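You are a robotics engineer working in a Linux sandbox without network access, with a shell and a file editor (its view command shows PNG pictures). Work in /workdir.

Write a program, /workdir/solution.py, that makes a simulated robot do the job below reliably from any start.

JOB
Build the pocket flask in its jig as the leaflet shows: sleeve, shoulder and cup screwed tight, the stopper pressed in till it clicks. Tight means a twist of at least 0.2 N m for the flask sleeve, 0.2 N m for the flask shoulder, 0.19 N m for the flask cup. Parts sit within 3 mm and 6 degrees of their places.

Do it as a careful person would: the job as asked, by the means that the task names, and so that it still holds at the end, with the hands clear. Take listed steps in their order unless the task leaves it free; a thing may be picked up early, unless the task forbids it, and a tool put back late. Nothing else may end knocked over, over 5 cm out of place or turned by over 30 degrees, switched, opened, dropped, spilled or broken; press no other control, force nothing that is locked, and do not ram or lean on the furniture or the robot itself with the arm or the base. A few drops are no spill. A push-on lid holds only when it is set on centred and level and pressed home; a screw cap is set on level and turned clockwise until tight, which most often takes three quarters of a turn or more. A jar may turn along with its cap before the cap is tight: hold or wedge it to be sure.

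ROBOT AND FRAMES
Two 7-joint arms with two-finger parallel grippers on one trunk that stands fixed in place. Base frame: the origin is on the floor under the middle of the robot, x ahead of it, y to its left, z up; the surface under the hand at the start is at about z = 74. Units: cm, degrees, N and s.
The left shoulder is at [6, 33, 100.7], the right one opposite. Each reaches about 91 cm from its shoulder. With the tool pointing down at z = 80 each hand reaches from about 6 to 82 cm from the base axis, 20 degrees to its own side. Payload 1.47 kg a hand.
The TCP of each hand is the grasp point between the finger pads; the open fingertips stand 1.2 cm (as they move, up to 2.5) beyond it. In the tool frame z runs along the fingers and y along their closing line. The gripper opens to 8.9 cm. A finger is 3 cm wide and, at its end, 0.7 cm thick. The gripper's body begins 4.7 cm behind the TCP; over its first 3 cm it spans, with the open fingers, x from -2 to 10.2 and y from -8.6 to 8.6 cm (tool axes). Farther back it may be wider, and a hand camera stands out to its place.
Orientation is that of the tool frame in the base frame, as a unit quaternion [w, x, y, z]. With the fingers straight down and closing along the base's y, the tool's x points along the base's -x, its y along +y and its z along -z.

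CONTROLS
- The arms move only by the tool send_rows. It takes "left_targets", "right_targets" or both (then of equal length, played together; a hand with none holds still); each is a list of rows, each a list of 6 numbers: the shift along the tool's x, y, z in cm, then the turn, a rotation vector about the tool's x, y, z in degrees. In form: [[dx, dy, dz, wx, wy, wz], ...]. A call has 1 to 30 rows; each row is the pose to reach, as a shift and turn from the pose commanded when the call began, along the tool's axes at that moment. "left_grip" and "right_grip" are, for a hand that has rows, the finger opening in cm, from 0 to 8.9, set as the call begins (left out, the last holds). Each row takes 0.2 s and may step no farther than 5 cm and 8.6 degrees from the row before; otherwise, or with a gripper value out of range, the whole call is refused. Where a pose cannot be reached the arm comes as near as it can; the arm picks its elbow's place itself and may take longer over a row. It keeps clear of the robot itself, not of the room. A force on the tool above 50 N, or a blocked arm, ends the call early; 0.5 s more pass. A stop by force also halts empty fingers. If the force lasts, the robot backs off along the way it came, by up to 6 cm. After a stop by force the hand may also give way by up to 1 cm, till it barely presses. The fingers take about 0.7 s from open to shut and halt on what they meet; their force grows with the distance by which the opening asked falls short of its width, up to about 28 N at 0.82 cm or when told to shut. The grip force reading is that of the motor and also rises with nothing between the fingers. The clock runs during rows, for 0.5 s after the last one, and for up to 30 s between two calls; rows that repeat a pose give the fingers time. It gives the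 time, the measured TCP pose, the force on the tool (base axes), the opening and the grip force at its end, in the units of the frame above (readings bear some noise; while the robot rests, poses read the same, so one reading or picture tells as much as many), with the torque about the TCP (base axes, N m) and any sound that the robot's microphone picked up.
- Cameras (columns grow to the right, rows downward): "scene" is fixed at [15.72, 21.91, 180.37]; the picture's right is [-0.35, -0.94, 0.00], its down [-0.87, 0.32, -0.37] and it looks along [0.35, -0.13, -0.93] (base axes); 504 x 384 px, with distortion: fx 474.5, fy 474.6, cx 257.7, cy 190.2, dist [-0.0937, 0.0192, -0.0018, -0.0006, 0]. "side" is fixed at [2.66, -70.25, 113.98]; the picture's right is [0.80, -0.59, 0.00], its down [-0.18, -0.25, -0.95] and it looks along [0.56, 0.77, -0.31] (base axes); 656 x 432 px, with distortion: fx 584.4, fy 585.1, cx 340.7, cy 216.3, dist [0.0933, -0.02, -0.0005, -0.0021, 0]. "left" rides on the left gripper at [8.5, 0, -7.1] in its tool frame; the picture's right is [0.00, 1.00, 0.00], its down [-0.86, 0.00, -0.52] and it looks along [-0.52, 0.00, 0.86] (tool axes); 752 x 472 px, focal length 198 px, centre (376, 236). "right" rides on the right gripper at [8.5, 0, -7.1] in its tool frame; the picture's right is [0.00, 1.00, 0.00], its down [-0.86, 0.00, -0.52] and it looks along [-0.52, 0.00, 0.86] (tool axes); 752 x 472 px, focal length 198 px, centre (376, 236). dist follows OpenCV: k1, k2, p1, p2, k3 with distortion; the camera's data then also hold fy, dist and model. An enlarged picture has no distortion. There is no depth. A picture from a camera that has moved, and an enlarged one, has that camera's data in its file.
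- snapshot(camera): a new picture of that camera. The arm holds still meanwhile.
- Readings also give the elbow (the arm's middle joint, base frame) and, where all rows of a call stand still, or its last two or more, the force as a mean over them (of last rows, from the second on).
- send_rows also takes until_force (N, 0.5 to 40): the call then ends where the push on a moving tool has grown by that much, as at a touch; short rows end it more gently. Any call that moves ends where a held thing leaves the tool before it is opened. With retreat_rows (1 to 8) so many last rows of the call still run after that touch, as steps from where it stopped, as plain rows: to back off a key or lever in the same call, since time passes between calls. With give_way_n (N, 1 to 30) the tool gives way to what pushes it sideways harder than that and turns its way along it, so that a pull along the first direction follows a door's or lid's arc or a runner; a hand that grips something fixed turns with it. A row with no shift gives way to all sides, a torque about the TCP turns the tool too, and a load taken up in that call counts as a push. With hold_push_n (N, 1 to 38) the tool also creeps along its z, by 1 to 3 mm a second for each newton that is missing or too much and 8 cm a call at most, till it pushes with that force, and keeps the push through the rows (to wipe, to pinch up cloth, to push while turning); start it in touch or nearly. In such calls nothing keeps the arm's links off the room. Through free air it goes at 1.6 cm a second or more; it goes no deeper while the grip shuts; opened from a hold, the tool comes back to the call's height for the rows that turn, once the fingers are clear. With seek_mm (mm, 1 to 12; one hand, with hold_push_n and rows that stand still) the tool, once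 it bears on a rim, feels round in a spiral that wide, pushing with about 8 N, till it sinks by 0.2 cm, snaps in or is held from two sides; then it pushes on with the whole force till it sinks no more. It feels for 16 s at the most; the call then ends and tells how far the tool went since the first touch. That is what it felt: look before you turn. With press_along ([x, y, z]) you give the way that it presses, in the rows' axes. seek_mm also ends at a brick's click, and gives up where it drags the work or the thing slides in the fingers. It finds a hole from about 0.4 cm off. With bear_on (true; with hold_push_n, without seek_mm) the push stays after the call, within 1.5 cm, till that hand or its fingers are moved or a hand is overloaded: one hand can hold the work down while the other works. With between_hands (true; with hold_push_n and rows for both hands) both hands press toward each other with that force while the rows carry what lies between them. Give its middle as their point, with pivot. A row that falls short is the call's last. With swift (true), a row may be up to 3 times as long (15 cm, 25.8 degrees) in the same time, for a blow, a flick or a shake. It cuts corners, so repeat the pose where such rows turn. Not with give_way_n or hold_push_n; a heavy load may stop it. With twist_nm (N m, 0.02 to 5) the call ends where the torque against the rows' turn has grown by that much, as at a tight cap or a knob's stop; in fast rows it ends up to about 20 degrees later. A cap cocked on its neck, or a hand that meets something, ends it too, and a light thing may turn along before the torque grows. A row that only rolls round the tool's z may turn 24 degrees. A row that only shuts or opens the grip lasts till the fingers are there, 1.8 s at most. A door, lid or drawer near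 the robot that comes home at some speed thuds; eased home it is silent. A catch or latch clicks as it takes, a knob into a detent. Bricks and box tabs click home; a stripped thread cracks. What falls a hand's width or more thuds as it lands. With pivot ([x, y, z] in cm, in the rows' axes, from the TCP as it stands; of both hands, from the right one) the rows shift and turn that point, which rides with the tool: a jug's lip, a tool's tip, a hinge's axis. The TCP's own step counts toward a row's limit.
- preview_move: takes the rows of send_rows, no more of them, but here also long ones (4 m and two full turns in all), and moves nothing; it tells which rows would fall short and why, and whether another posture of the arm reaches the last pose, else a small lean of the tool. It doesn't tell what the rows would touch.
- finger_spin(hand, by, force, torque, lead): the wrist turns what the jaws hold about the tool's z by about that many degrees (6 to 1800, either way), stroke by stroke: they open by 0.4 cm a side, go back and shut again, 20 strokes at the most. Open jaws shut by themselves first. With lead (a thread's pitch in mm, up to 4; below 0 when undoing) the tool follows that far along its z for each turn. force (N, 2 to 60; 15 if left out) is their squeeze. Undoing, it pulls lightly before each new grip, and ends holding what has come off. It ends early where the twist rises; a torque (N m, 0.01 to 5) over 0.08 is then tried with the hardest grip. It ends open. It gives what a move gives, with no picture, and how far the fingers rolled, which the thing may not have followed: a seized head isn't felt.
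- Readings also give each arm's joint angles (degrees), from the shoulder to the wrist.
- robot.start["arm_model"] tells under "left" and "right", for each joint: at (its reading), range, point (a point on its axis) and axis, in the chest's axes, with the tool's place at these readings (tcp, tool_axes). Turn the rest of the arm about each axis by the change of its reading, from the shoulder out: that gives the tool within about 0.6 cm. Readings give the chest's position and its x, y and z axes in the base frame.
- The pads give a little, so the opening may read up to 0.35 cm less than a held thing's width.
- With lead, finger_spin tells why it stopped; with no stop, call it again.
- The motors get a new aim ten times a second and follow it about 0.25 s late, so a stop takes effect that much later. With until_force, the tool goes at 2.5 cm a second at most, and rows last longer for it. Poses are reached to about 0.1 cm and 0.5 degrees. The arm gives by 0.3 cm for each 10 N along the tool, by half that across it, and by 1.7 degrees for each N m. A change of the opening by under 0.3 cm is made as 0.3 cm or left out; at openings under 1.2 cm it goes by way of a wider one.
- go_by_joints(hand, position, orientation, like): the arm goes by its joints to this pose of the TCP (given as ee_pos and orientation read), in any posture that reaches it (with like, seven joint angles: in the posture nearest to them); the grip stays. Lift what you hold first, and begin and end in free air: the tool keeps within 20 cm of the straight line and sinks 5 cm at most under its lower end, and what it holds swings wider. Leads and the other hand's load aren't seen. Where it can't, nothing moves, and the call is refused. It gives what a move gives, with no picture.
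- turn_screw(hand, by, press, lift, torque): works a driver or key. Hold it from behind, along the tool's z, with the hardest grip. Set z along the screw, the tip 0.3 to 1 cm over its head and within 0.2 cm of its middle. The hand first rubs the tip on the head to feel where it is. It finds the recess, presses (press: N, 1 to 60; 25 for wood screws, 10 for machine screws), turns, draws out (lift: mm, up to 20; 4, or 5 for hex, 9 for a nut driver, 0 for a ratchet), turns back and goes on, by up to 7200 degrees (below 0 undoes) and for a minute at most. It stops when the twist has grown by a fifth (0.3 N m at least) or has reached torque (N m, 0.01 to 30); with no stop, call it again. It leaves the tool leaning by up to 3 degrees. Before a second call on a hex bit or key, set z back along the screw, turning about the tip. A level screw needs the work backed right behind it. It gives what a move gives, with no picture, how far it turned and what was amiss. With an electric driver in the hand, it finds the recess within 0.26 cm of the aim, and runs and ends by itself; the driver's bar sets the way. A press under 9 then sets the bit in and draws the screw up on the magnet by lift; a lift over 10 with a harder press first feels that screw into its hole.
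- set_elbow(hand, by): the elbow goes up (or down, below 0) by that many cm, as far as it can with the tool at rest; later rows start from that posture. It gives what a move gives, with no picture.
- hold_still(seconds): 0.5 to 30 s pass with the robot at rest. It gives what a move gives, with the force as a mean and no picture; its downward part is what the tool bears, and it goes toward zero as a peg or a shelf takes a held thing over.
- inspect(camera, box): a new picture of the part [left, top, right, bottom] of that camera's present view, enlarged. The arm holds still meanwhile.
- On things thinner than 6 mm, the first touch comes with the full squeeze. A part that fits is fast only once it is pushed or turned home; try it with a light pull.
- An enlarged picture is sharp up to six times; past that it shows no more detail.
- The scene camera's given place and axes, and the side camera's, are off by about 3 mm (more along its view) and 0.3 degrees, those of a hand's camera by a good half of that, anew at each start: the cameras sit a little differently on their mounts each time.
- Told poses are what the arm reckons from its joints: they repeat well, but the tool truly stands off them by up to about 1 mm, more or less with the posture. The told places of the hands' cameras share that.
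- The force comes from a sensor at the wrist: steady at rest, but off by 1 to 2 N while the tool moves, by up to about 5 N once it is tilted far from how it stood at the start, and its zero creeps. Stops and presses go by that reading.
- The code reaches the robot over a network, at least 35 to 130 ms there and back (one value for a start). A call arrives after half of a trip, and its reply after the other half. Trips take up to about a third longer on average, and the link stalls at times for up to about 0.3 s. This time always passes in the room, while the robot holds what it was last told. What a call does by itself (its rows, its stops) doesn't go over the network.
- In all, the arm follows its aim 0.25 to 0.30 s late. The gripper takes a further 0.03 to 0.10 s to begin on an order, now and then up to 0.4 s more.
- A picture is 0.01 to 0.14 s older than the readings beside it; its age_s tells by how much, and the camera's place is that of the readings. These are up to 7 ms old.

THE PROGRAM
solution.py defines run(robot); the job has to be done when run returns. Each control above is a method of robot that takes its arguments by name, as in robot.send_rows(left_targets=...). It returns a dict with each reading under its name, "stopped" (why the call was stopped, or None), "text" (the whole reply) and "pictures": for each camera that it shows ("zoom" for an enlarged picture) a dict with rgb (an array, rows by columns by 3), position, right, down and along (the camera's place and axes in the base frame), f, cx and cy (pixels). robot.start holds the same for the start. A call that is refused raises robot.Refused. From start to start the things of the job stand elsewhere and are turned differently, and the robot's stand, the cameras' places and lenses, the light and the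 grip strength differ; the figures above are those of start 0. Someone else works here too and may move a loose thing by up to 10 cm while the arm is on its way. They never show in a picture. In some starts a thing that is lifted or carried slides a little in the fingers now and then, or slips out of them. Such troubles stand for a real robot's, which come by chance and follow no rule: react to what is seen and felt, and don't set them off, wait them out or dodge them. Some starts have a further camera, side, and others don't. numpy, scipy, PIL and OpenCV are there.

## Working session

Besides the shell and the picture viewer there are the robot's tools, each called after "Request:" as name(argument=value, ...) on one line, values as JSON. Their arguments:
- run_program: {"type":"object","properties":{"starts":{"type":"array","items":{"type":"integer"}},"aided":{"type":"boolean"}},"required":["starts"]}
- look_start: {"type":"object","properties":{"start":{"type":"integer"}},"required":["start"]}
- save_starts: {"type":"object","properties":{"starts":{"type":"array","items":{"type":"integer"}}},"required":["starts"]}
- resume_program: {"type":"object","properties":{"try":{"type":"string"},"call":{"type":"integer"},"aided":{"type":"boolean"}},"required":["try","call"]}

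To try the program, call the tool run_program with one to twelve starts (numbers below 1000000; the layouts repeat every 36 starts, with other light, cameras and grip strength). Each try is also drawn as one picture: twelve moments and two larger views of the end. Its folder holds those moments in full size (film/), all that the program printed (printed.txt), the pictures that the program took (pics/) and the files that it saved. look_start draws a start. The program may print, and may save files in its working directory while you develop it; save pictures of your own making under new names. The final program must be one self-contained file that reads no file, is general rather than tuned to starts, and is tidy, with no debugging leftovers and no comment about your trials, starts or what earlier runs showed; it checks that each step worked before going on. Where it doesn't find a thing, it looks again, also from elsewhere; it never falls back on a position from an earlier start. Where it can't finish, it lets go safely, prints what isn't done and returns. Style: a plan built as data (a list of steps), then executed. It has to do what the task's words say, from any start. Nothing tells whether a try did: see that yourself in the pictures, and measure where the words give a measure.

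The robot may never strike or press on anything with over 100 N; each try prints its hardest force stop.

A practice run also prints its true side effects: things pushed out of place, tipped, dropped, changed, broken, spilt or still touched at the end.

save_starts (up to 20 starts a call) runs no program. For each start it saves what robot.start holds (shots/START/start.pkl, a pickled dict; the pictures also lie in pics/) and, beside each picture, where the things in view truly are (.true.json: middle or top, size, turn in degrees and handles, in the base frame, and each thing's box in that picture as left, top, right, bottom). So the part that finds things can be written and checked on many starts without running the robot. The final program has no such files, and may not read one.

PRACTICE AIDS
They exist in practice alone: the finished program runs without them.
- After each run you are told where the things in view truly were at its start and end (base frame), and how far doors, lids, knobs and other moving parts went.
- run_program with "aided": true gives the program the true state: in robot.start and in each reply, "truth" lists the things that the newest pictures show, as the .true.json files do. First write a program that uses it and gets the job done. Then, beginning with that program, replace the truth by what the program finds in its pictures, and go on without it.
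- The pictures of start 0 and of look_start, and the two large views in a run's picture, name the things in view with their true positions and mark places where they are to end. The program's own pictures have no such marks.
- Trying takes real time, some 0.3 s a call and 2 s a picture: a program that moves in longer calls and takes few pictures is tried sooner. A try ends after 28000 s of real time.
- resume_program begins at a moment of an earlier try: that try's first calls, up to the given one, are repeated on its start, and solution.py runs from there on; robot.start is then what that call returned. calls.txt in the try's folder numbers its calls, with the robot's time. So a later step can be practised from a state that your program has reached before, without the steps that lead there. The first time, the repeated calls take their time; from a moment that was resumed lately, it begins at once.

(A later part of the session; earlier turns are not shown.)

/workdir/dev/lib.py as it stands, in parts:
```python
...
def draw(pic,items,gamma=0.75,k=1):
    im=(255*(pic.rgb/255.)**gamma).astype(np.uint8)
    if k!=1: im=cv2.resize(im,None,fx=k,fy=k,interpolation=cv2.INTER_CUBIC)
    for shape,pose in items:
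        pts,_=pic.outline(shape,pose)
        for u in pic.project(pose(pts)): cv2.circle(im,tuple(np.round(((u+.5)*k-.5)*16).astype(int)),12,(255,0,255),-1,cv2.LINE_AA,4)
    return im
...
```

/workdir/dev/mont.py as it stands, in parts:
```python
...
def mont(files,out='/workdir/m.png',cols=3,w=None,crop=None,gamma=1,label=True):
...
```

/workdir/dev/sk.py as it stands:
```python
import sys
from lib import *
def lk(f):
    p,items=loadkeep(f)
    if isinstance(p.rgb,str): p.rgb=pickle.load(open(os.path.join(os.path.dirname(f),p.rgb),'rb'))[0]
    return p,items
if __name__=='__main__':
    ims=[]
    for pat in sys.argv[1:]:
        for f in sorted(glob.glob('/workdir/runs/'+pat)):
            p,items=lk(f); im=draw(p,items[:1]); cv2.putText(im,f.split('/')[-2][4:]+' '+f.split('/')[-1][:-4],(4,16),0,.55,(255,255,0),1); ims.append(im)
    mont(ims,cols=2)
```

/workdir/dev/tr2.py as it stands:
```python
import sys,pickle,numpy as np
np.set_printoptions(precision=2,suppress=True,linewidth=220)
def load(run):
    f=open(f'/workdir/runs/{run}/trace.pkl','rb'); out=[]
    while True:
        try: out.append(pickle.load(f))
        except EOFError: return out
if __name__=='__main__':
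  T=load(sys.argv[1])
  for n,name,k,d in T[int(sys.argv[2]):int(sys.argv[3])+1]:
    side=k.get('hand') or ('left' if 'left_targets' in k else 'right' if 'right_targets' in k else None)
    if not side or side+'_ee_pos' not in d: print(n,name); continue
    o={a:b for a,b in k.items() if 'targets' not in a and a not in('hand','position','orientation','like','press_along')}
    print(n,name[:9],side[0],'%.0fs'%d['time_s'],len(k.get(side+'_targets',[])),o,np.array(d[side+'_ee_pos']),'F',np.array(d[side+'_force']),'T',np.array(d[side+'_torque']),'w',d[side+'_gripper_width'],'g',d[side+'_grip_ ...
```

Request:
run_program(starts=[101,105,95,73,84,74], aided=true)

```text
start 101: the program ran to its end; ended at 671 s after 256 calls; force stops 0; side effects: none; picture: runs/019_start101/film.png
truly, at the start (base frame, cm): flask foot middle [60.3, -10.6, 75.6], turned 114.0 degrees; foot spring middle [81.0, -18.2, 74.8], turned -55.0 degrees; liner cushion middle [53.2, 34.4, 75.1], turned -39.0 degrees; slim glass liner middle [58.3, 14.9, 76.3], turned 95.0 degrees; spacer ring middle [66.8, 24.3, 74.6], turned -35.0 degrees; neck seal middle [59.8, 8.9, 74.4], turned -163.0 degrees; carrying ring middle [72.5, -25.6, 76.3], turned -90.0 degrees; inner beaker middle [76.5, -9.2, 75.3], turned -118.0 degrees; flask sleeve middle [48.1, 20.5, 77.0], turned 152.0 degrees; flask shoulder middle [57.9, 1.5, 76.0], turned 112.0 degrees; flask stopper middle [54.6, -31.1, 75.3], turned 30.0 degrees; flask cup middle [46.2, -11.5, 76.0], turned -86.0 degrees; temperature probe middle [47.7, -51.4, 74.7], turned 0.0 degrees
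truly, at the end (base frame, cm): flask foot middle [60.3, -10.6, 75.6], turned 114.0 degrees; foot spring middle [81.0, -18.2, 74.8], turned -55.0 degrees; liner cushion middle [53.2, 34.4, 75.1], turned -39.0 degrees; slim glass liner middle [58.3, 14.9, 76.3], turned 95.0 degrees; spacer ring middle [66.8, 24.3, 74.6], turned -35.0 degrees; neck seal middle [59.8, 8.9, 74.4], turned -163.0 degrees; carrying ring middle [72.5, -25.6, 76.3], turned -90.0 degrees; inner beaker middle [76.5, -9.2, 75.3], turned -118.0 degrees; flask sleeve middle [48.1, 20.5, 77.0], turned 152.0 degrees; flask shoulder middle [57.9, 1.5, 76.0], turned 112.0 degrees; flask stopper middle [54.6, -31.1, 75.3], turned 30.0 degrees; flask cup middle [46.2, -11.5, 76.0], turned -86.0 degrees; temperature probe middle [47.7, -51.4, 74.7], turned 0.0 degrees; temperature probe middle [51.7, -52.6, 74.7], turned 0.0 degrees; temperature probe middle [55.7, -51.4, 74.7], turned 0.0 degrees; temperature probe middle [59.7, -52.6, 74.7], turned 0.0 degrees
flask foot: the glass liner is not where it was seen
flask foot: the glass liner is not where it was seen
flask foot: the glass liner is not where it was seen
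flask foot: the glass liner is not where it was seen
flask foot: the glass liner is not where it was seen
flask foot: the glass liner is not where it was seen
flask foot: stopped in row 16 (left hand): the arm was blocked (forearm on something outside); the commanded pose is now the measured one
flask foot: stopped in row 4 (left hand): the arm was blocked; the commanded pose is now the measured one
Not done: flask foot, foot spring, liner cushion, glass liner, spacer ring, flask sleeve, neck seal, flask shoulder, carrying ring, flask stopper, inner beaker, flask cup

start 105: the program ran to its end; ended at 1001 s after 377 calls; force stops 0; side effects: none; picture: runs/019_start105/film.png
truly, at the start (base frame, cm): flask foot middle [49.1, 2.3, 75.6], turned 137.0 degrees; foot spring middle [60.1, -21.7, 74.8], turned 169.0 degrees; liner cushion middle [53.0, 13.6, 75.1], turned -149.0 degrees; slim glass liner middle [73.1, 5.6, 76.8], turned -146.0 degrees; spacer ring middle [73.5, 27.1, 74.6], turned 141.0 degrees; neck seal middle [76.4, 6.0, 74.4], turned 124.0 degrees; carrying ring middle [72.5, -25.6, 76.3], turned -90.0 degrees; inner beaker middle [71.0, -10.3, 75.3], turned 52.0 degrees; flask sleeve middle [61.1, 30.1, 76.9], turned 44.0 degrees; flask shoulder middle [61.9, -15.4, 76.0], turned -109.0 degrees; flask stopper middle [57.0, -35.1, 75.3], turned 84.0 degrees; flask cup middle [47.6, -23.2, 76.0], turned -112.0 degrees; temperature probe middle [47.7, -51.4, 74.7], turned 0.0 degrees
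truly, at the end (base frame, cm): flask foot middle [66.6, -1.0, 76.8], turned 150.0 degrees; foot spring middle [66.6, -1.0, 77.6], turned 169.0 degrees; liner cushion middle [66.6, -1.0, 79.1], turned -151.0 degrees; slim glass liner middle [73.6, 5.7, 76.3], turned -139.0 degrees; spacer ring middle [73.5, 27.1, 74.6], turned 141.0 degrees; neck seal middle [77.2, 7.0, 74.4], turned 128.0 degrees; carrying ring middle [72.5, -25.6, 76.3], turned -90.0 degrees; inner beaker middle [71.0, -10.3, 75.3], turned 52.0 degrees; flask sleeve middle [61.1, 30.1, 76.9], turned 44.0 degrees; flask shoulder middle [61.9, -15.4, 76.0], turned -109.0 degrees; flask stopper middle [57.0, -35.1, 75.3], turned 84.0 degrees; flask cup middle [47.6, -23.2, 76.0], turned -112.0 degrees; temperature probe middle [47.7, -51.4, 74.7], turned 0.0 degrees; temperature probe middle [51.7, -52.6, 74.7], turned 0.0 degrees; temperature probe middle [55.7, -51.4, 74.7], turned 0.0 degrees; temperature probe middle [59.7, -52.6, 74.7], turned 0.0 degrees
flask foot: done
foot spring: done
liner cushion: done
glass liner: the glass liner is not where it was seen
glass liner: the glass liner is not where it was seen
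glass liner: there is no way to stand it up
glass liner: there is no way to stand it up
glass liner: the glass liner is not where it was seen
glass liner: the glass liner is not where it was seen
glass liner: the glass liner is not where it was seen
glass liner: the glass liner is not where it was seen
Not done: glass liner, spacer ring, flask sleeve, neck seal, flask shoulder, carrying ring, flask stopper, inner beaker, flask cup

start 95: the program ran to its end; ended at 1214 s after 448 calls; force stops 0; side effects: none; picture: runs/019_start95/film.png
truly, at the start (base frame, cm): flask foot middle [59.0, 20.7, 75.6], turned 136.0 degrees; foot spring middle [52.3, -24.4, 74.8], turned 152.0 degrees; liner cushion middle [72.3, 8.8, 75.1], turned -71.0 degrees; slim glass liner middle [73.0, -9.1, 80.2], turned 21.0 degrees; spacer ring middle [55.1, 2.3, 74.6], turned 91.0 degrees; neck seal middle [73.9, -2.7, 74.4], turned -61.0 degrees; carrying ring middle [72.5, -25.6, 76.3], turned -90.0 degrees; inner beaker middle [58.0, -9.7, 75.3], turned 71.0 degrees; flask sleeve middle [72.8, 31.5, 76.9], turned 83.0 degrees; flask shoulder middle [58.0, -39.7, 76.0], turned 158.0 degrees; flask stopper middle [66.0, -11.0, 75.3], turned 6.0 degrees; flask cup middle [86.6, -27.4, 76.0], turned 47.0 degrees; temperature probe middle [47.7, -51.4, 74.7], turned 0.0 degrees; temperature probe middle [51.7, -52.6, 74.7], turned 0.0 degrees; temperature probe middle [55.7, -51.4, 74.7], turned 0.0 degrees; temperature probe middle [59.7, -52.6, 74.7], turned 0.0 degrees
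truly, at the end (base frame, cm): flask foot middle [66.5, -1.0, 76.8], turned 149.0 degrees; foot spring middle [66.6, -1.0, 77.6], turned 153.0 degrees; liner cushion middle [66.6, -1.0, 79.1], turned -71.0 degrees; slim glass liner middle [72.9, -9.3, 80.2], turned 20.0 degrees; spacer ring middle [55.1, 2.3, 74.6], turned 91.0 degrees; neck seal middle [73.9, -2.7, 74.4], turned -61.0 degrees; carrying ring middle [72.5, -25.6, 76.3], turned -90.0 degrees; inner beaker middle [58.0, -9.7, 75.3], turned 71.0 degrees; flask sleeve middle [72.8, 31.5, 76.9], turned 83.0 degrees; flask shoulder middle [58.0, -39.7, 76.0], turned 158.0 degrees; flask stopper middle [66.0, -11.0, 75.3], turned 6.0 degrees; flask cup middle [86.6, -27.4, 76.0], turned 47.0 degrees; temperature probe middle [47.7, -51.4, 74.7], turned 0.0 degrees; temperature probe middle [51.7, -52.6, 74.7], turned 0.0 degrees; temperature probe middle [55.7, -51.4, 74.7], turned 0.0 degrees; temperature probe middle [59.7, -52.6, 74.7], turned 0.0 degrees
flask foot: done
foot spring: done
liner cushion: done
glass liner: the fingers met something beside it
glass liner: the fingers met something beside it
glass liner: the fingers met something beside it
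glass liner: the fingers met something beside it
glass liner: the fingers met something beside it
glass liner: the fingers met something beside it
glass liner: the fingers met something beside it
glass liner: the fingers met something beside it
Not done: glass liner, spacer ring, flask sleeve, neck seal, flask shoulder, carrying ring, flask stopper, inner beaker, flask cup

start 73: the program ran to its end; ended at 1495 s after 564 calls; force stops 0; side effects: none; picture: runs/019_start73/film.png
truly, at the start (base frame, cm): flask foot middle [49.6, -11.4, 75.6], turned -8.0 degrees; foot spring middle [56.1, -28.3, 74.8], turned 163.0 degrees; liner cushion middle [51.7, 20.1, 75.1], turned -35.0 degrees; slim glass liner middle [61.1, 24.2, 80.2], turned -171.0 degrees; spacer ring middle [51.7, 42.7, 74.6], turned 50.0 degrees; neck seal middle [64.7, -3.4, 74.4], turned 57.0 degrees; carrying ring middle [72.5, -20.6, 76.3], turned -90.0 degrees; inner beaker middle [48.1, -28.0, 75.3], turned -140.0 degrees; flask sleeve middle [53.5, 5.2, 76.9], turned -175.0 degrees; flask shoulder middle [75.2, -1.2, 76.0], turned 68.0 degrees; flask stopper middle [77.6, 12.7, 75.3], turned 115.0 degrees; flask cup middle [64.9, -11.9, 76.0], turned 9.0 degrees; temperature probe middle [47.7, -46.4, 74.7], turned 0.0 degrees; temperature probe middle [51.7, -47.6, 74.7], turned 0.0 degrees; temperature probe middle [55.7, -46.4, 74.7], turned 0.0 degrees
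truly, at the end (base frame, cm): flask foot middle [66.5, 4.0, 76.8], turned -29.0 degrees; foot spring middle [66.5, 4.0, 77.6], turned 171.0 degrees; liner cushion middle [66.5, 4.0, 79.1], turned -34.0 degrees; slim glass liner middle [66.4, 3.9, 85.1], turned -170.0 degrees; spacer ring middle [66.5, 4.0, 89.3], turned 53.0 degrees; neck seal middle [67.0, 4.4, 91.2], turned 48.0 degrees; carrying ring middle [72.5, -20.6, 76.3], turned -90.0 degrees; inner beaker middle [48.1, -28.0, 75.3], turned -140.0 degrees; flask sleeve middle [66.5, 4.0, 84.1], turned 11.0 degrees; flask shoulder middle [50.5, 10.1, 76.0], turned 68.0 degrees; flask stopper middle [77.6, 12.7, 75.3], turned 115.0 degrees; flask cup middle [64.9, -11.9, 76.0], turned 9.0 degrees; temperature probe middle [47.7, -46.4, 74.7], turned 0.0 degrees; temperature probe middle [51.7, -47.6, 74.7], turned 0.0 degrees; temperature probe middle [55.7, -46.4, 74.7], turned 0.0 degrees; temperature probe middle [59.7, -47.6, 74.7], turned 0.0 degrees
flask foot: the flask sleeve is not where it was seen
flask foot: done
foot spring: done
liner cushion: it does not show on the jig
liner cushion: done
glass liner: done
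spacer ring: done
flask sleeve: the flask sleeve is not where it was seen
flask sleeve: done
neck seal: it does not show on the jig
neck seal: stopped in row 3 (left hand): the held thing left the tool; the commanded pose is now the measured one
neck seal: the neck seal is not where it was seen
neck seal: the neck seal is not where it was seen
neck seal: the neck seal is not where it was seen
neck seal: the neck seal is not where it was seen
neck seal: the neck seal does not show
neck seal: the neck seal does not show
Not done: neck seal, flask shoulder, carrying ring, flask stopper, inner beaker, flask cup

start 84: the program ran to its end; ended at 1185 s after 454 calls; force stops 0; side effects: none; picture: runs/019_start84/film.png
truly, at the start (base frame, cm): flask foot middle [49.3, 24.8, 75.6], turned 177.0 degrees; foot spring middle [65.2, -2.7, 74.8], turned 47.0 degrees; liner cushion middle [35.1, 33.9, 75.1], turned 112.0 degrees; slim glass liner middle [47.2, -10.0, 80.2], turned -26.0 degrees; spacer ring middle [45.7, 13.3, 74.6], turned 99.0 degrees; neck seal middle [43.8, 6.2, 74.4], turned -174.0 degrees; carrying ring middle [57.5, -20.6, 76.3], turned -90.0 degrees; inner beaker middle [34.4, 1.5, 75.3], turned -16.0 degrees; flask sleeve middle [48.1, 40.7, 76.9], turned 50.0 degrees; flask shoulder middle [34.7, 17.8, 76.0], turned 77.0 degrees; flask stopper middle [43.3, -17.3, 75.3], turned 60.0 degrees; flask cup middle [41.6, -32.2, 76.0], turned 158.0 degrees; leaflet middle [82.6, 3.4, 87.3], turned -94.0 degrees; test flask middle [59.5, -50.0, 83.9], turned -90.0 degrees
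truly, at the end (base frame, cm): flask foot middle [51.5, 4.0, 76.8], turned 150.0 degrees; foot spring middle [51.5, 4.1, 77.6], turned 52.0 degrees; liner cushion middle [51.5, 4.1, 79.1], turned 107.0 degrees; slim glass liner middle [51.5, 4.1, 85.1], turned -27.0 degrees; spacer ring middle [51.6, 4.0, 89.3], turned 113.0 degrees; neck seal middle [51.8, 3.3, 91.3], turned -169.0 degrees; carrying ring middle [57.5, -20.6, 76.3], turned -90.0 degrees; inner beaker middle [34.4, 1.5, 75.3], turned -16.0 degrees; flask sleeve middle [51.5, 4.0, 84.1], turned 100.0 degrees; flask shoulder middle [34.7, 17.8, 76.0], turned 77.0 degrees; flask stopper middle [43.3, -17.3, 75.3], turned 60.0 degrees; flask cup middle [41.6, -32.2, 76.0], turned 158.0 degrees; test flask middle [59.5, -50.0, 83.9], turned -90.0 degrees; temperature probe middle [48.7, -46.4, 74.7], turned 0.0 degrees; temperature probe middle [40.7, -46.4, 74.7], turned 0.0 degrees; temperature probe middle [44.7, -47.6, 74.7], turned 0.0 degrees
flask foot: done
foot spring: done
liner cushion: the liner cushion is not where it was seen
liner cushion: done
glass liner: stopped in row 5 (right hand): the held thing left the tool; the commanded pose is now the measured one
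glass liner: done
spacer ring: done
flask sleeve: done
neck seal: it sits askew
neck seal: stopped in row 1 (left hand): the held thing left the tool; the commanded pose is now the measured one
neck seal: it does not show between the fingers
neck seal: it does not show between the fingers
neck seal: it does not show between the fingers
neck seal: it does not show between the fingers
neck seal: it does not show between the fingers
neck seal: it does not show between the fingers
Not done: neck seal, flask shoulder, carrying ring, flask stopper, inner beaker, flask cup

start 74: the program ran to its end; ended at 2005 s after 773 calls; force stops 0; side effects: none; picture: runs/019_start74/film.png
truly, at the start (base frame, cm): flask foot middle [53.6, 4.6, 75.6], turned -120.0 degrees; foot spring middle [85.6, -33.7, 74.8], turned -165.0 degrees; liner cushion middle [52.4, 15.1, 75.1], turned 102.0 degrees; slim glass liner middle [50.5, -11.6, 80.2], turned 141.0 degrees; spacer ring middle [69.3, 3.7, 74.6], turned -99.0 degrees; neck seal middle [49.6, -16.6, 74.4], turned -168.0 degrees; carrying ring middle [72.5, -30.6, 76.3], turned -90.0 degrees; inner beaker middle [57.9, -18.6, 75.3], turned -9.0 degrees; flask sleeve middle [76.9, 21.1, 76.9], turned -33.0 degrees; flask shoulder middle [70.7, -15.0, 76.0], turned 35.0 degrees; flask stopper middle [51.9, -25.9, 75.3], turned -29.0 degrees; flask cup middle [62.8, -27.7, 76.0], turned 11.0 degrees
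truly, at the end (base frame, cm): flask foot middle [66.5, -6.0, 76.8], turned 149.0 degrees; foot spring middle [66.5, -6.0, 77.6], turned 176.0 degrees; liner cushion middle [66.5, -6.0, 79.1], turned 98.0 degrees; slim glass liner middle [66.6, -5.9, 85.1], turned 140.0 degrees; spacer ring middle [66.5, -6.0, 89.3], turned -76.0 degrees; neck seal middle [66.0, -6.3, 91.3], turned -170.0 degrees; carrying ring middle [72.5, -30.6, 76.3], turned -90.0 degrees; inner beaker middle [57.9, -18.6, 75.3], turned -9.0 degrees; flask sleeve middle [66.5, -6.0, 84.1], turned 73.0 degrees; flask shoulder middle [70.7, -15.0, 76.0], turned 35.0 degrees; flask stopper middle [51.9, -25.9, 75.3], turned -29.0 degrees; flask cup middle [62.8, -27.7, 76.0], turned 11.0 degrees; temperature probe middle [47.7, -56.4, 74.7], turned 0.0 degrees; temperature probe middle [51.7, -57.6, 74.7], turned 0.0 degrees; temperature probe middle [55.7, -56.4, 74.7], turned 0.0 degrees; temperature probe middle [59.7, -57.6, 74.7], turned 0.0 degrees
flask foot: the flask sleeve is not where it was seen
flask foot: it does not go down to its seat
flask foot: it does not go down to its seat
flask foot: the flask sleeve is not where it was seen
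flask foot: done
foot spring: done
liner cushion: done
glass liner: done
spacer ring: done
flask sleeve: the flask sleeve is not where it was seen
flask sleeve: the flask sleeve is not where it was seen
flask sleeve: done
neck seal: it sits askew
neck seal: stopped in row 3 (right hand): the held thing left the tool; the commanded pose is now the measured one
neck seal: it does not show between the fingers
neck seal: the neck seal is not where it was seen
neck seal: the neck seal is not where it was seen
neck seal: the neck seal is not where it was seen
neck seal: the neck seal is not where it was seen
neck seal: the neck seal is not where it was seen
Not done: neck seal, flask shoulder, carrying ring, flask stopper, inner beaker, flask cup
```

```bash
cd /workdir/runs; for s in 101 105; do echo "=== $s"; grep -v "^    foot\|^    sprin\|^    liner\|TRUTH" 019_start$s/log.txt | cut -c1-190 | grep -i "liner\|end\|SURVEY\|TROUBLE" | head -42; done
```

```text
=== 101
SURVEY [66.6 -1. ] wall 53.6 rack -49.2 leaflet 19.4 ring 0.85 ring 0.79 peg 0.74 seal 0.63 beake 0.62 cushi 0.53 stand 0.50 sleev 0.48 ring 0.42 cup 0.41 foot 0.39 shoul 0.38 liner 0.37 sto
    fit k001_037_sleeves_end_sight_sleeve moved [-0.035 -0.013 -0.082] tilt 0.2 yaw 61.8 match 0.73
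 [37 102s] end 0.0 0.73 0.11
    fit k002_039_glass_liner_sight_loose moved [-0.005 -0.013 -0.068] tilt 2.5 yaw 3.8 match 0.46
 [39 108s] TROUBLE flask foot the glass liner is not where it was seen
SURVEY [66.6 -1. ] wall 53.6 rack -49.4 leaflet 19.4 ring 0.86 seal 0.64 beake 0.61 cushi 0.54 sleev 0.48 ring 0.43 cup 0.41 foot 0.40 shoul 0.40 sprin 0.34 stopp 0.28 liner 0.26
    fit k003_074_sleeves_end_sight_sleeve moved [-0.035  0.034 -0.084] tilt 0.3 yaw 61.7 match 0.71
 [74 202s] end 0.0 0.71 0.14
    fit k004_077_glass_liner_sight_loose moved [-0.003  0.031 -0.144] tilt 0.5 yaw -172.4 match 0.47
 [77 210s] TROUBLE flask foot the glass liner is not where it was seen
SURVEY [66.6 -1. ] wall 53.6 rack -49.2 leaflet 19.4 ring 0.84 seal 0.64 beake 0.61 cushi 0.56 sleev 0.50 shoul 0.41 cup 0.40 ring 0.40 foot 0.40 stopp 0.36 sprin 0.26 liner 0.23
    fit k005_112_sleeves_end_sight_sleeve moved [-0.015 -0.038 -0.089] tilt 0.0 yaw 62.0 match 0.72
 [112 305s] end 0.0 0.72 0.13
    fit k006_114_glass_liner_sight_loose moved [ 0.029 -0.075  0.158] tilt 4.5 yaw 3.6 match 0.49
 [114 312s] TROUBLE flask foot the glass liner is not where it was seen
SURVEY [66.6 -1. ] wall 53.6 rack -49.4 leaflet 19.6 ring 0.85 seal 0.64 beake 0.60 cushi 0.51 sleev 0.48 cup 0.42 ring 0.41 foot 0.41 shoul 0.39 stopp 0.33 sprin 0.33 liner 0.17
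    fit k007_149_sleeves_end_sight_sleeve moved [-0.043  0.031 -0.077] tilt 0.3 yaw 61.7 match 0.67
 [149 405s] end 0.0 0.67 0.11
    fit k008_152_glass_liner_sight_loose moved [ 0.005 -0.012  0.136] tilt 1.6 yaw 9.9 match 0.23
 [152 414s] TROUBLE flask foot the glass liner is not where it was seen
SURVEY [66.6 -1. ] wall 53.6 rack -49.2 leaflet 19.4 ring 0.86 seal 0.63 beake 0.61 cushi 0.55 sleev 0.48 ring 0.43 cup 0.40 foot 0.40 shoul 0.40 sprin 0.32 stopp 0.27 liner 0.16
    fit k009_190_sleeves_end_sight_sleeve moved [-0.017 -0.037 -0.079] tilt 0.0 yaw 62.0 match 0.72
 [190 513s] end 0.0 0.72 0.09
    fit k010_193_glass_liner_sight_loose moved [-0.027  0.112  0.095] tilt 1.2 yaw 6.8 match 0.34
 [193 521s] TROUBLE flask foot the glass liner is not where it was seen
SURVEY [66.6 -1. ] wall 53.8 rack -49.2 leaflet 19.4 ring 0.83 seal 0.62 beake 0.61 cushi 0.55 sleev 0.49 ring 0.42 cup 0.41 shoul 0.41 foot 0.38 stopp 0.35 sprin 0.26 liner 0.13
    fit k011_231_sleeves_end_sight_sleeve moved [-0.006 -0.03  -0.071] tilt 0.0 yaw 62.0 match 0.74
 [231 622s] end 0.0 0.74 0.1
    fit k012_233_glass_liner_sight_loose moved [ 0.117  0.089 -0.445] tilt 2.6 yaw 7.8 match 0.29
 [233 629s] TROUBLE flask foot the glass liner is not where it was seen
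 [247 655s] TROUBLE flask foot stopped in row 16 (left hand): the arm was blocked (forearm on something outside); the commanded pose is now the measured one
 [249 659s] TROUBLE flask foot stopped in row 4 (left hand): the arm was blocked; the commanded pose is now the measured one
END
=== 105
SURVEY [66.6 -1. ] wall 53.6 rack -49.2 leaflet 15.8 ring 0.80 ring 0.79 peg 0.69 stand 0.57 sleev 0.57 beake 0.53 cushi 0.51 ring 0.43 cup 0.42 shoul 0.42 liner 0.34 stopp 0.32 sprin 0.32 f
    ring[73.2 27.2 74.6] sleev[61.  30.2 76.9][0.7 0.7 0. ] beake[ 71.  -10.4  75.3] cushi[53.  13.6 75.1] ring[ 72.6 -24.8  76.2] cup[ 47.6 -23.4  76. ] shoul[ 61.8 -15.6  76. ] liner[73.4 
    fit k001_035_sleeves_end_sight_sleeve moved [ 0.114 -0.246 -0.217] tilt 1.2 yaw 44.2 match 0.94
 [35 97s] end 0.0 0.94 0.57
    fit k002_037_glass_liner_sight_loose moved [ 0.092 -0.007 -0.138] tilt 1.2 yaw -57.2 match 0.59
 [88 247s] way liner cushion left [ 0.574  0.    30.    30.   ] [66.468 -1.082 78.   ]
    fit k016_093_liner_cushion_sight_loose moved [0.036 0.053 0.   ] tilt 0.0 yaw 0.0 match 0.97
    fit k017_100_liner_cushion_sight_held moved [-0.125 -0.009 -0.077] tilt 0.0 yaw -0.1 match 0.91
    fit k019_107_liner_cushion_sight_on_jig moved [-0.076 -0.046  0.147] tilt 0.6 yaw 10.3 match 0.97
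 [108 290s] way glass liner left [  4.651 -95.    -59.627 -76.258] [50.984 20.989 76.26 ]
    fit k020_112_glass_liner_sight_loose moved [0.003 0.041 0.101] tilt 0.6 yaw -50.9 match 0.33
 [112 303s] TROUBLE glass liner the glass liner is not where it was seen
SURVEY [66.468 -1.082] wall 53.7 rack -48.9 leaflet 15.7 ring 0.82 beake 0.56 sleev 0.56 shoul 0.46 ring 0.44 cup 0.41 seal 0.34 stopp 0.30 liner 0.29
    fit k021_146_sleeves_end_sight_sleeve moved [ 0.123 -0.213 -0.061] tilt 1.2 yaw 44.2 match 0.89
 [146 388s] end 0.0 0.89 0.58
    fit k022_149_glass_liner_sight_loose moved [-0.119 -0.092  0.177] tilt 1.3 yaw -51.1 match 0.46
 [149 396s] TROUBLE glass liner the glass liner is not where it was seen
SURVEY [66.468 -1.082] wall 53.7 rack -48.9 leaflet 15.9 ring 0.82 beake 0.58 sleev 0.55 shoul 0.45 ring 0.44 cup 0.42 stopp 0.37 seal 0.31 liner 0.23
    fit k023_184_sleeves_end_sight_sleeve moved [-0.16   0.136 -0.055] tilt 0.8 yaw 44.2 match 0.91
 [184 488s] end 0.0 0.91 0.58
    fit k024_186_glass_liner_sight_loose moved [-0.075 -0.074  0.261] tilt 2.8 yaw -50.2 match 0.59
 [186 496s] TROUBLE glass liner there is no way to stand it up
SURVEY [66.468 -1.082] wall 53.7 rack -48.9 leaflet 15.9 ring 0.83 beake 0.56 sleev 0.55 shoul 0.45 ring 0.44 cup 0.43 stopp 0.33 seal 0.31 liner 0.23
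    fit k025_221_sleeves_end_sight_sleeve moved [ 0.185 -0.246 -0.09 ] tilt 1.3 yaw 44.3 match 0.93
 [221 587s] end 0.0 0.93 0.57
    fit k026_223_glass_liner_sight_loose moved [-0.12  -0.093  0.233] tilt 2.7 yaw -50.1 match 0.59
 [223 594s] TROUBLE glass liner there is no way to stand it up
SURVEY [66.468 -1.082] wall 53.7 rack -49.1 leaflet 15.9 ring 0.83 beake 0.57 sleev 0.56 ring 0.45 shoul 0.45 cup 0.42 seal 0.34 stopp 0.30 liner 0.23
    fit k027_258_sleeves_end_sight_sleeve moved [ 0.188 -0.195 -0.065] tilt 1.2 yaw 44.2 match 0.93
 [258 685s] end 0.0 0.93 0.59
    fit k028_260_glass_liner_sight_loose moved [-0.044  0.019  0.065] tilt 0.0 yaw -51.0 match 0.53
 [260 692s] TROUBLE glass liner the glass liner is not where it was seen
SURVEY [66.468 -1.082] wall 53.7 rack -48.9 leaflet 15.7 ring 0.82 beake 0.58 sleev 0.55 ring 0.44 shoul 0.44 cup 0.43 stopp 0.37 seal 0.30 liner 0.17
    fit k029_295_sleeves_end_sight_sleeve moved [ 0.114 -0.206 -0.043] tilt 1.2 yaw 44.2 match 0.91
 [295 784s] end 0.0 0.91 0.57
    fit k030_298_glass_liner_sight_loose moved [-0.093  0.023 -0.111] tilt 1.6 yaw -50.6 match 0.53
 [298 792s] TROUBLE glass liner the glass liner is not where it was seen
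SURVEY [66.468 -1.082] wall 53.5 rack -48.9 leaflet 15.9 ring 0.82 beake 0.58 sleev 0.56 shoul 0.45 ring 0.44 cup 0.43 stopp 0.34 seal 0.31 liner 0.15
    fit k031_333_sleeves_end_sight_sleeve moved [ 0.207 -0.208 -0.036] tilt 1.2 yaw 44.2 match 0.90
 [333 883s] end 0.0 0.9 0.6
    fit k032_335_glass_liner_sight_loose moved [ 0.113 -0.134 -0.145] tilt 1.4 yaw -52.0 match 0.38
 [335 890s] TROUBLE glass liner the glass liner is not where it was seen
```

```bash
cd /workdir/dev; ls ../runs/019_start101/k*liner* | head -3; python3 - <<'EOF'
from sk import *
fs=sorted(glob.glob('/workdir/runs/019_start101/k*liner*'))[:2]+sorted(glob.glob('/workdir/runs/019_start105/k*glass_liner*'))[:4]
ims=[]
for f in fs:
    p,items=lk(f); im=draw(p,items[:1]); cv2.putText(im,f.split('/')[-2][4:]+' '+f.split('/')[-1][:-4],(4,16),0,.55,(255,255,0),1); ims.append(im)
mont(ims,cols=2)
EOF
```

```text
../runs/019_start101/k002_039_glass_liner_sight_loose.pkl
../runs/019_start101/k004_077_glass_liner_sight_loose.pkl
../runs/019_start101/k006_114_glass_liner_sight_loose.pkl
```

View /workdir/m.png

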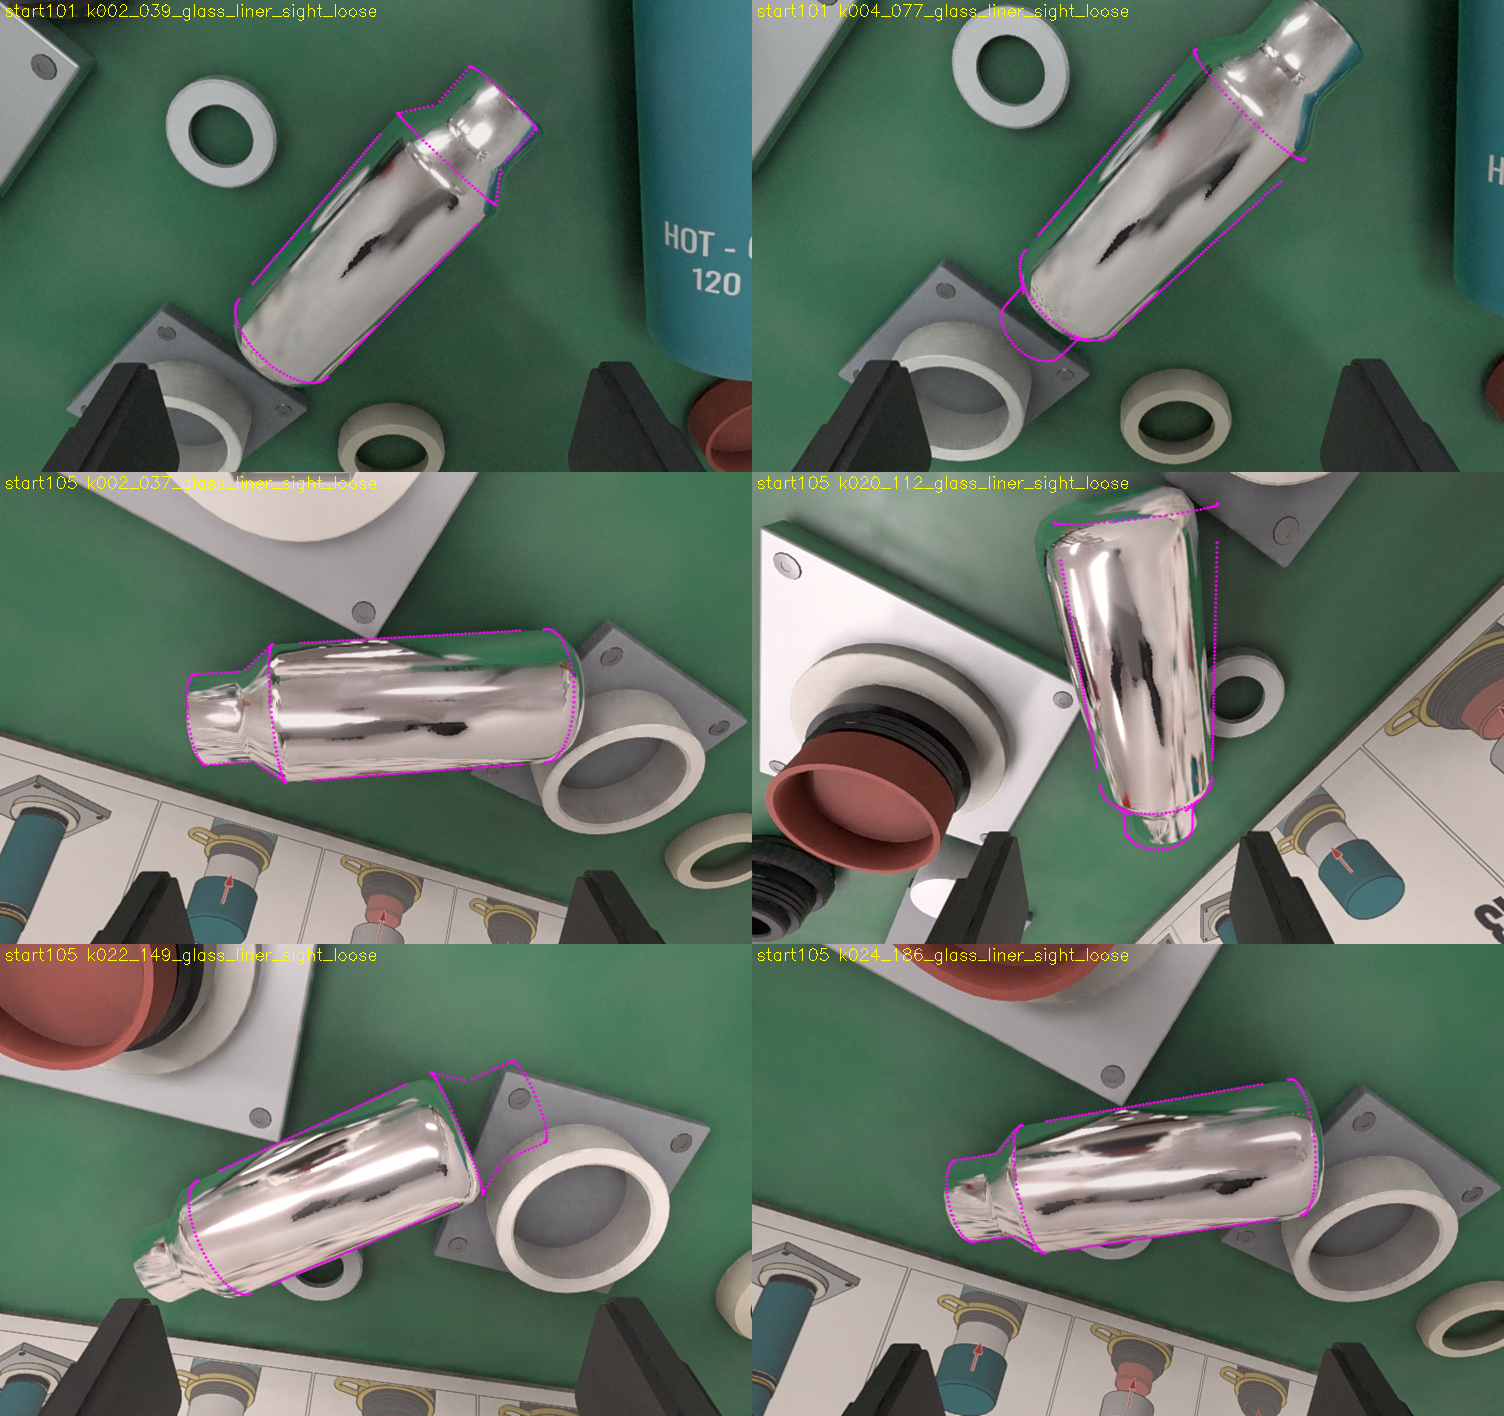

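```bash
cd /workdir/dev; python3 - <<'EOF'
from tr2 import *
T=load('019_start101')
for n,name,k,d in T[228:256]:
    if 'left_targets' in k or k.get('hand')=='left': print(n,name,len(k.get('left_targets',[])),np.array(d['left_ee_pos']),np.array(d['left_joint angles']),np.array(d['left_elbow']),(d['stopped'] or '')[:70])
for n,name,k,d in T[1:228]:
    if ('left_targets' in k or k.get('hand')=='left') and (abs(d['left_ee_pos'][0]-46)<.5 or name!='send_rows'): print(n,name,np.array(d['left_ee_pos']),np.array(d['left_joint angles']),np.array(d['left_elbow']))
print(T[0][3]['arm_model']['left']['range'])
EOF
cd ../runs; echo; grep -v "^    foot\|^    sprin\|^    liner\|TRUTH" 019_start95/log.txt | cut -c1-170 | sed -n '/way liner cushion/,$p' | head -40
```

```text
229 send_rows 23 [ 51.32  26.34 102.94] [  0.6  -4.    7.5 111.    0.4  73.1  67.9] [  9.19  32.3  130.31] 
230 send_rows 8 [51.4  26.43 83.95] [  1.1   8.8   7.3 129.2  -1.8  42.2  69.5] [ 15.61  32.2  128.92] 
232 send_rows 29 [63.66 15.64 85.57] [ -10.9   36.8   35.2   91.4  -23.8   59.4 -103.7] [ 27.19  33.99 121.59] 
234 send_rows 30 [ 47.73  24.65 101.03] [-18.1 -11.1  27.1 120.3   5.5  69.7  36.7] [  5.7  30.4 130.4] 
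235 send_rows 15 [ 42.03  27.98 101.02] [-32.8 -24.   50.8 128.  -12.1  75.7 108. ] [  0.71  24.81 128.79] 
237 send_rows 7 [ 53.97  27.97 100.98] [-35.   14.6  61.3 102.4 -40.   87.9 124.9] [ 16.7   34.89 128.4 ] 
239 send_rows 7 [ 65.96  27.99 100.99] [-13.   40.7  50.1  67.3 -56.4 101.2 120.8] [ 27.99  33.9  120.69] 
241 send_rows 9 [ 60.27   8.12 100.96] [ 16.8  51.1  46.9  45.5 -57.1 115.8 132.3] [ 28.91  22.09 116.29] 
243 send_rows 6 [ 53.97   3.96 100.99] [ 15.   45.5  52.4  58.3 -52.4 115.6 143.3] [ 27.31  22.99 118.88] 
245 send_rows 7 [ 42.01   4.03 100.94] [  1.4  28.2  62.8  88.5 -37.9 107.4 155.7] [ 21.81  27.89 125.4 ] 
247 send_rows 30 [ 43.24  12.78 102.98] [-66.6  39.  114.7 115.9 -35.3  83.9  91.1] [ 16.99  46.52 124.89] stopped in row 16 (left hand): the arm was blocked (forearm on somethi
248 go_by_joints 0 [ 43.09  12.87 103.22] [-67.3  38.6 115.3 115.9 -34.8  84.   90.7] [ 16.68  46.41 124.99] stopped (left hand): the arm was blocked; the commanded pose is now th
249 send_rows 5 [ 43.21  13.   103.11] [-71.3  33.6 115.8 116.2 -30.2  81.3  89.4] [ 15.1   45.11 126.4 ] stopped in row 4 (left hand): the arm was blocked; the commanded pose 
250 go_by_joints 0 [ 43.23  12.97 103.06] [-127.9   11.5  158.2  117.7   -4.4   73.3   67.4] [  6.9   34.98 130.41] 
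251 send_rows 11 [ 44.47  22.01 103.14] [-116.2   21.   138.7  121.6  -13.7   75.     4.6] [  6.1   40.6  129.49] 
252 go_by_joints 0 [ 44.46  21.98 103.13] [-137.5   16.7  156.5  122.    -6.4   73.6   -1.8] [  4.58  37.11 130.09] 
253 send_rows 8 [ 45.5   28.67 103.12] [-129.4   20.4  141.9  122.1  -12.9   74.9  -50. ] [  4.5   40.   129.59] 
254 go_by_joints 0 [ 45.52  28.67 103.15] [-139.4   18.3  150.1  122.2   -9.4   74.1  -53.1] [  3.98  38.08 130.  ] 
255 send_rows 5 [ 46.01  32.06 103.06] [-134.8   19.6  142.1  121.6  -12.5   74.7  -77.7] [  4.11  39.51 129.71] 
2 go_by_joints [ 43.75  15.11 104.6 ] [  30.2  -12.    -4.3  116.6   -0.9   75.4 -153.9] [  5.38  33.8  130.41]
17 send_rows [ 45.53  29.57 103.01] [  1.2 -15.6   3.3 122.6   1.   73.2 -64.5] [  3.2   32.81 130.3 ]
18 send_rows [ 45.99  33.01 102.97] [  2.  -15.3  -1.8 122.4  -0.5  72.8 -89.4] [  3.29  33.3  130.31]
53 go_by_joints [ 44.95   1.02 100.95] [ 16.3  33.   48.6  75.6 -38.4 109.6 152.1] [ 23.01  23.91 123.41]
54 send_rows [ 45.84  28.35 103.05] [-14.3 -15.9  18.6 122.    5.3  73.1 -66.4] [  3.31  30.59 130.21]
55 send_rows [ 45.97  32.   103.06] [-16.3 -15.9  15.7 122.2   4.5  73.1 -92.6] [  3.3   30.71 130.29]
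75 go_by_joints [51.36 26.41 83.97] [ -7.4   9.   15.7 129.3  -3.2  42.3  70.5] [ 15.7   32.81 128.9 ]
79 go_by_joints [ 44.87  22.37 100.99] [  3.9 -14.4  10.4 124.7   2.5  69.5  43. ] [  3.6  32.2 130.4]
93 send_rows [ 45.94  31.99 103.02] [  8.  -15.5  -5.8 122.5  -1.6  72.8 -87.1] [  3.32  33.9  130.32]
115 send_rows [ 46.34  24.47 100.97] [-22.5 -14.5  31.2 122.7   8.   70.1  35.3] [  4.29  29.3  130.21]
128 go_by_joints [ 42.03   3.95 100.97] [  6.4  24.8  54.8  88.6 -34.5 105.3 153. ] [ 20.51  26.97 126.  ]
129 send_rows [ 45.58  29.64 102.95] [ -7.9 -16.1  11.1 122.9   3.6  72.9 -73.2] [  3.02  31.6  130.29]
130 send_rows [ 45.94  31.99 102.98] [ -7.1 -15.5   7.6 122.4   2.1  72.9 -90.3] [  3.29  32.02 130.29]
154 go_by_joints [ 48.25  21.62 100.95] [-20.   -9.   33.1 118.1   5.   69.6  26. ] [  6.72  30.2  130.29]
167 go_by_joints [ 44.98   1.02 101.07] [ 17.3  32.5  47.1  75.5 -37.8 109.4 151.7] [ 22.68  23.69 123.48]
168 send_rows [ 45.87  29.42 102.95] [-14.8 -15.8  17.6 122.1   5.   73.2 -74.1] [  3.28  30.7  130.31]
169 send_rows [ 45.97  32.01 102.95] [-13.9 -15.6  13.5 122.3   3.9  73.1 -92.1] [  3.41  31.1  130.31]
191 go_by_joints [51.33 26.43 83.87] [ -6.9   9.   15.3 129.3  -3.4  42.2  70.5] [ 15.7   32.8  128.79]
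195 go_by_joints [ 44.82  22.4  101.07] [  4.8 -14.7   9.6 124.8   2.2  69.5  43.2] [  3.49  32.28 130.4 ]
209 send_rows [ 45.93  31.99 103.03] [  8.8 -15.2  -6.6 122.1  -1.7  73.2 -86.9] [  3.49  33.99 130.3 ]
[[-175.0, 175.0], [-116.0, 118.0], [-175.0, 175.0], [-3.0, 181.0], [-175.0, 175.0], [-95.0, 178.0], [-175.0, 175.0]]

 [92 245s] way liner cushion left [ 0.75  0.   90.   90.  ] [66.532 -1.026 78.   ]
    fit k016_097_liner_cushion_sight_loose moved [-0.038  0.028  0.   ] tilt 0.0 yaw 0.0 match 0.97
 [100 273s] grip 0.76 28.2 [ 0.11 -0.18  0.01]
    fit k017_104_liner_cushion_sight_held moved [-0.032 -0.014  0.008] tilt 0.0 yaw 0.0 match 0.85
    fit k018_105_flask_foot_sight_mark moved [-0.013 -0.018  0.   ] tilt 0.0 yaw 0.0 match 0.92
 [107 286s] put [ 0.017 -0.04   4.276] [0.4 0.1 0. ]
 [108 288s] firm [ 0.038 -0.04   3.984] [ 0.9  -0.05  3.03]
    fit k019_111_liner_cushion_sight_on_jig moved [-0.056 -0.065  0.103] tilt 1.8 yaw 10.2 match 0.48
 [111 291s] check [-0.013 -0.149  0.102] 1.8 0.48
    fit k020_115_liner_cushion_sight_on_jig moved [ 0.002 -0.012  0.   ] tilt 0.4 yaw 0.1 match 0.96
 [115 309s] check [ 0.147 -0.007  0.   ] 0.4 0.96
 [116 309s] way neck seal left [ 12.138  15.    150.    200.   ] [50.532 -5.026 74.   ]
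    fit k021_120_neck_seal_sight_loose moved [-0.053  0.027  0.   ] tilt 0.0 yaw 2.0 match 0.90
 [122 336s] TROUBLE glass liner the fingers met something beside it
SURVEY [66.532 -1.026] wall 53.6 rack -49.0 leaflet 22.5 ring 0.77 beake 0.62 stopp 0.59 liner 0.50 cup 0.47 sleev 0.45 ring 0.43 shoul 0.32 seal 0.24
    ring[55.   2.2 74.6] beake[58.  -9.8 75.3] stopp[ 66.  -11.2  75.3] liner[73.  -9.4 80.2] cup[ 86.6 -27.4  76. ] sleev[72.6 31.6 76.9][0.1 1.  0. ] ring[ 72.6 -24.8  
    fit k022_156_sleeves_end_sight_sleeve moved [ 0.065  0.06  -0.016] tilt 0.1 yaw -97.1 match 0.76
 [156 418s] end 0.1 0.76 0.07
    fit k023_161_glass_liner_sight_loose moved [-0.003 -0.032  0.   ] tilt 0.0 yaw -0.0 match 0.66
 [161 432s] way neck seal left [ 12.229  15.    140.     90.   ] [58.532 12.974 74.   ]
    fit k024_165_neck_seal_sight_loose moved [-0.066  0.027  0.   ] tilt 0.0 yaw 3.4 match 0.87
 [167 459s] TROUBLE glass liner the fingers met something beside it
SURVEY [66.532 -1.026] wall 53.6 rack -49.0 leaflet 22.5 ring 0.76 beake 0.60 stopp 0.57 liner 0.46 cup 0.44 ring 0.44 sleev 0.41 shoul 0.33 seal 0.31
    ring[55.   2.2 74.6] beake[58.  -9.8 75.3] stopp[ 66.  -11.2  75.3] liner[72.8 -9.4 80.2] cup[ 86.6 -27.4  76. ] ring[ 72.6 -24.6  76.2] sleev[72.6 31.6 76.9][0.1 1. 
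    fit k025_203_sleeves_end_sight_sleeve moved [ 0.201  0.039 -0.068] tilt 0.8 yaw -97.8 match 0.71
 [203 545s] end 0.1 0.71 0.07
    fit k026_208_glass_liner_sight_loose moved [-0.013 -0.004  0.   ] tilt 0.0 yaw -0.0 match 0.70
 [208 559s] way neck seal left [ 12.229  15.    140.     90.   ] [58.532 12.974 74.   ]
    fit k027_212_neck_seal_sight_loose moved [-0.073  0.029  0.   ] tilt 0.0 yaw -0.3 match 0.90
 [214 586s] TROUBLE glass liner the fingers met something beside it
SURVEY [66.532 -1.026] wall 53.6 rack -49.2 leaflet 22.7 ring 0.75 beake 0.60 stopp 0.56 liner 0.50 cup 0.45 sleev 0.44 ring 0.44 shoul 0.31 seal 0.29
    ring[55.   2.2 74.6] beake[58.  -9.8 75.3] stopp[ 66.  -11.2  75.3] liner[73.  -9.4 80.2] cup[ 86.6 -27.6  76. ] sleev[72.6 31.6 76.9][0.1 1.  0. ] ring[ 72.6 -24.8  
    fit k028_250_sleeves_end_sight_sleeve moved [ 0.123  0.062 -0.111] tilt 0.4 yaw -97.4 match 0.68
 [250 672s] end 0.1 0.68 0.1
    fit k029_254_glass_liner_sight_loose moved [ 0.002 -0.022  0.   ] tilt 0.0 yaw -0.0 match 0.68
 [254 685s] way neck seal left [ 12.229  15.    140.     90.   ] [58.532 12.974 74.   ]
    fit k030_258_neck_seal_sight_loose moved [-0.08   0.032  0.   ] tilt 0.0 yaw -0.0 match 0.91
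 [260 711s] TROUBLE glass liner the fingers met something beside it
SURVEY [66.532 -1.026] wall 53.8 rack -49.0 leaflet 22.5 ring 0.76 beake 0.61 stopp 0.58 liner 0.49 sleev 0.46 cup 0.45 ring 0.45 shoul 0.31 seal 0.24
    ring[55.   2.2 74.6] beake[58.  -9.8 75.3] stopp[ 66.  -11.2  75.3] liner[73.  -9.4 80.2] sleev[72.6 31.6 76.9][0.1 1.  0. ] cup[ 86.6 -27.4  76. ] ring[ 72.6 -24.8  
```

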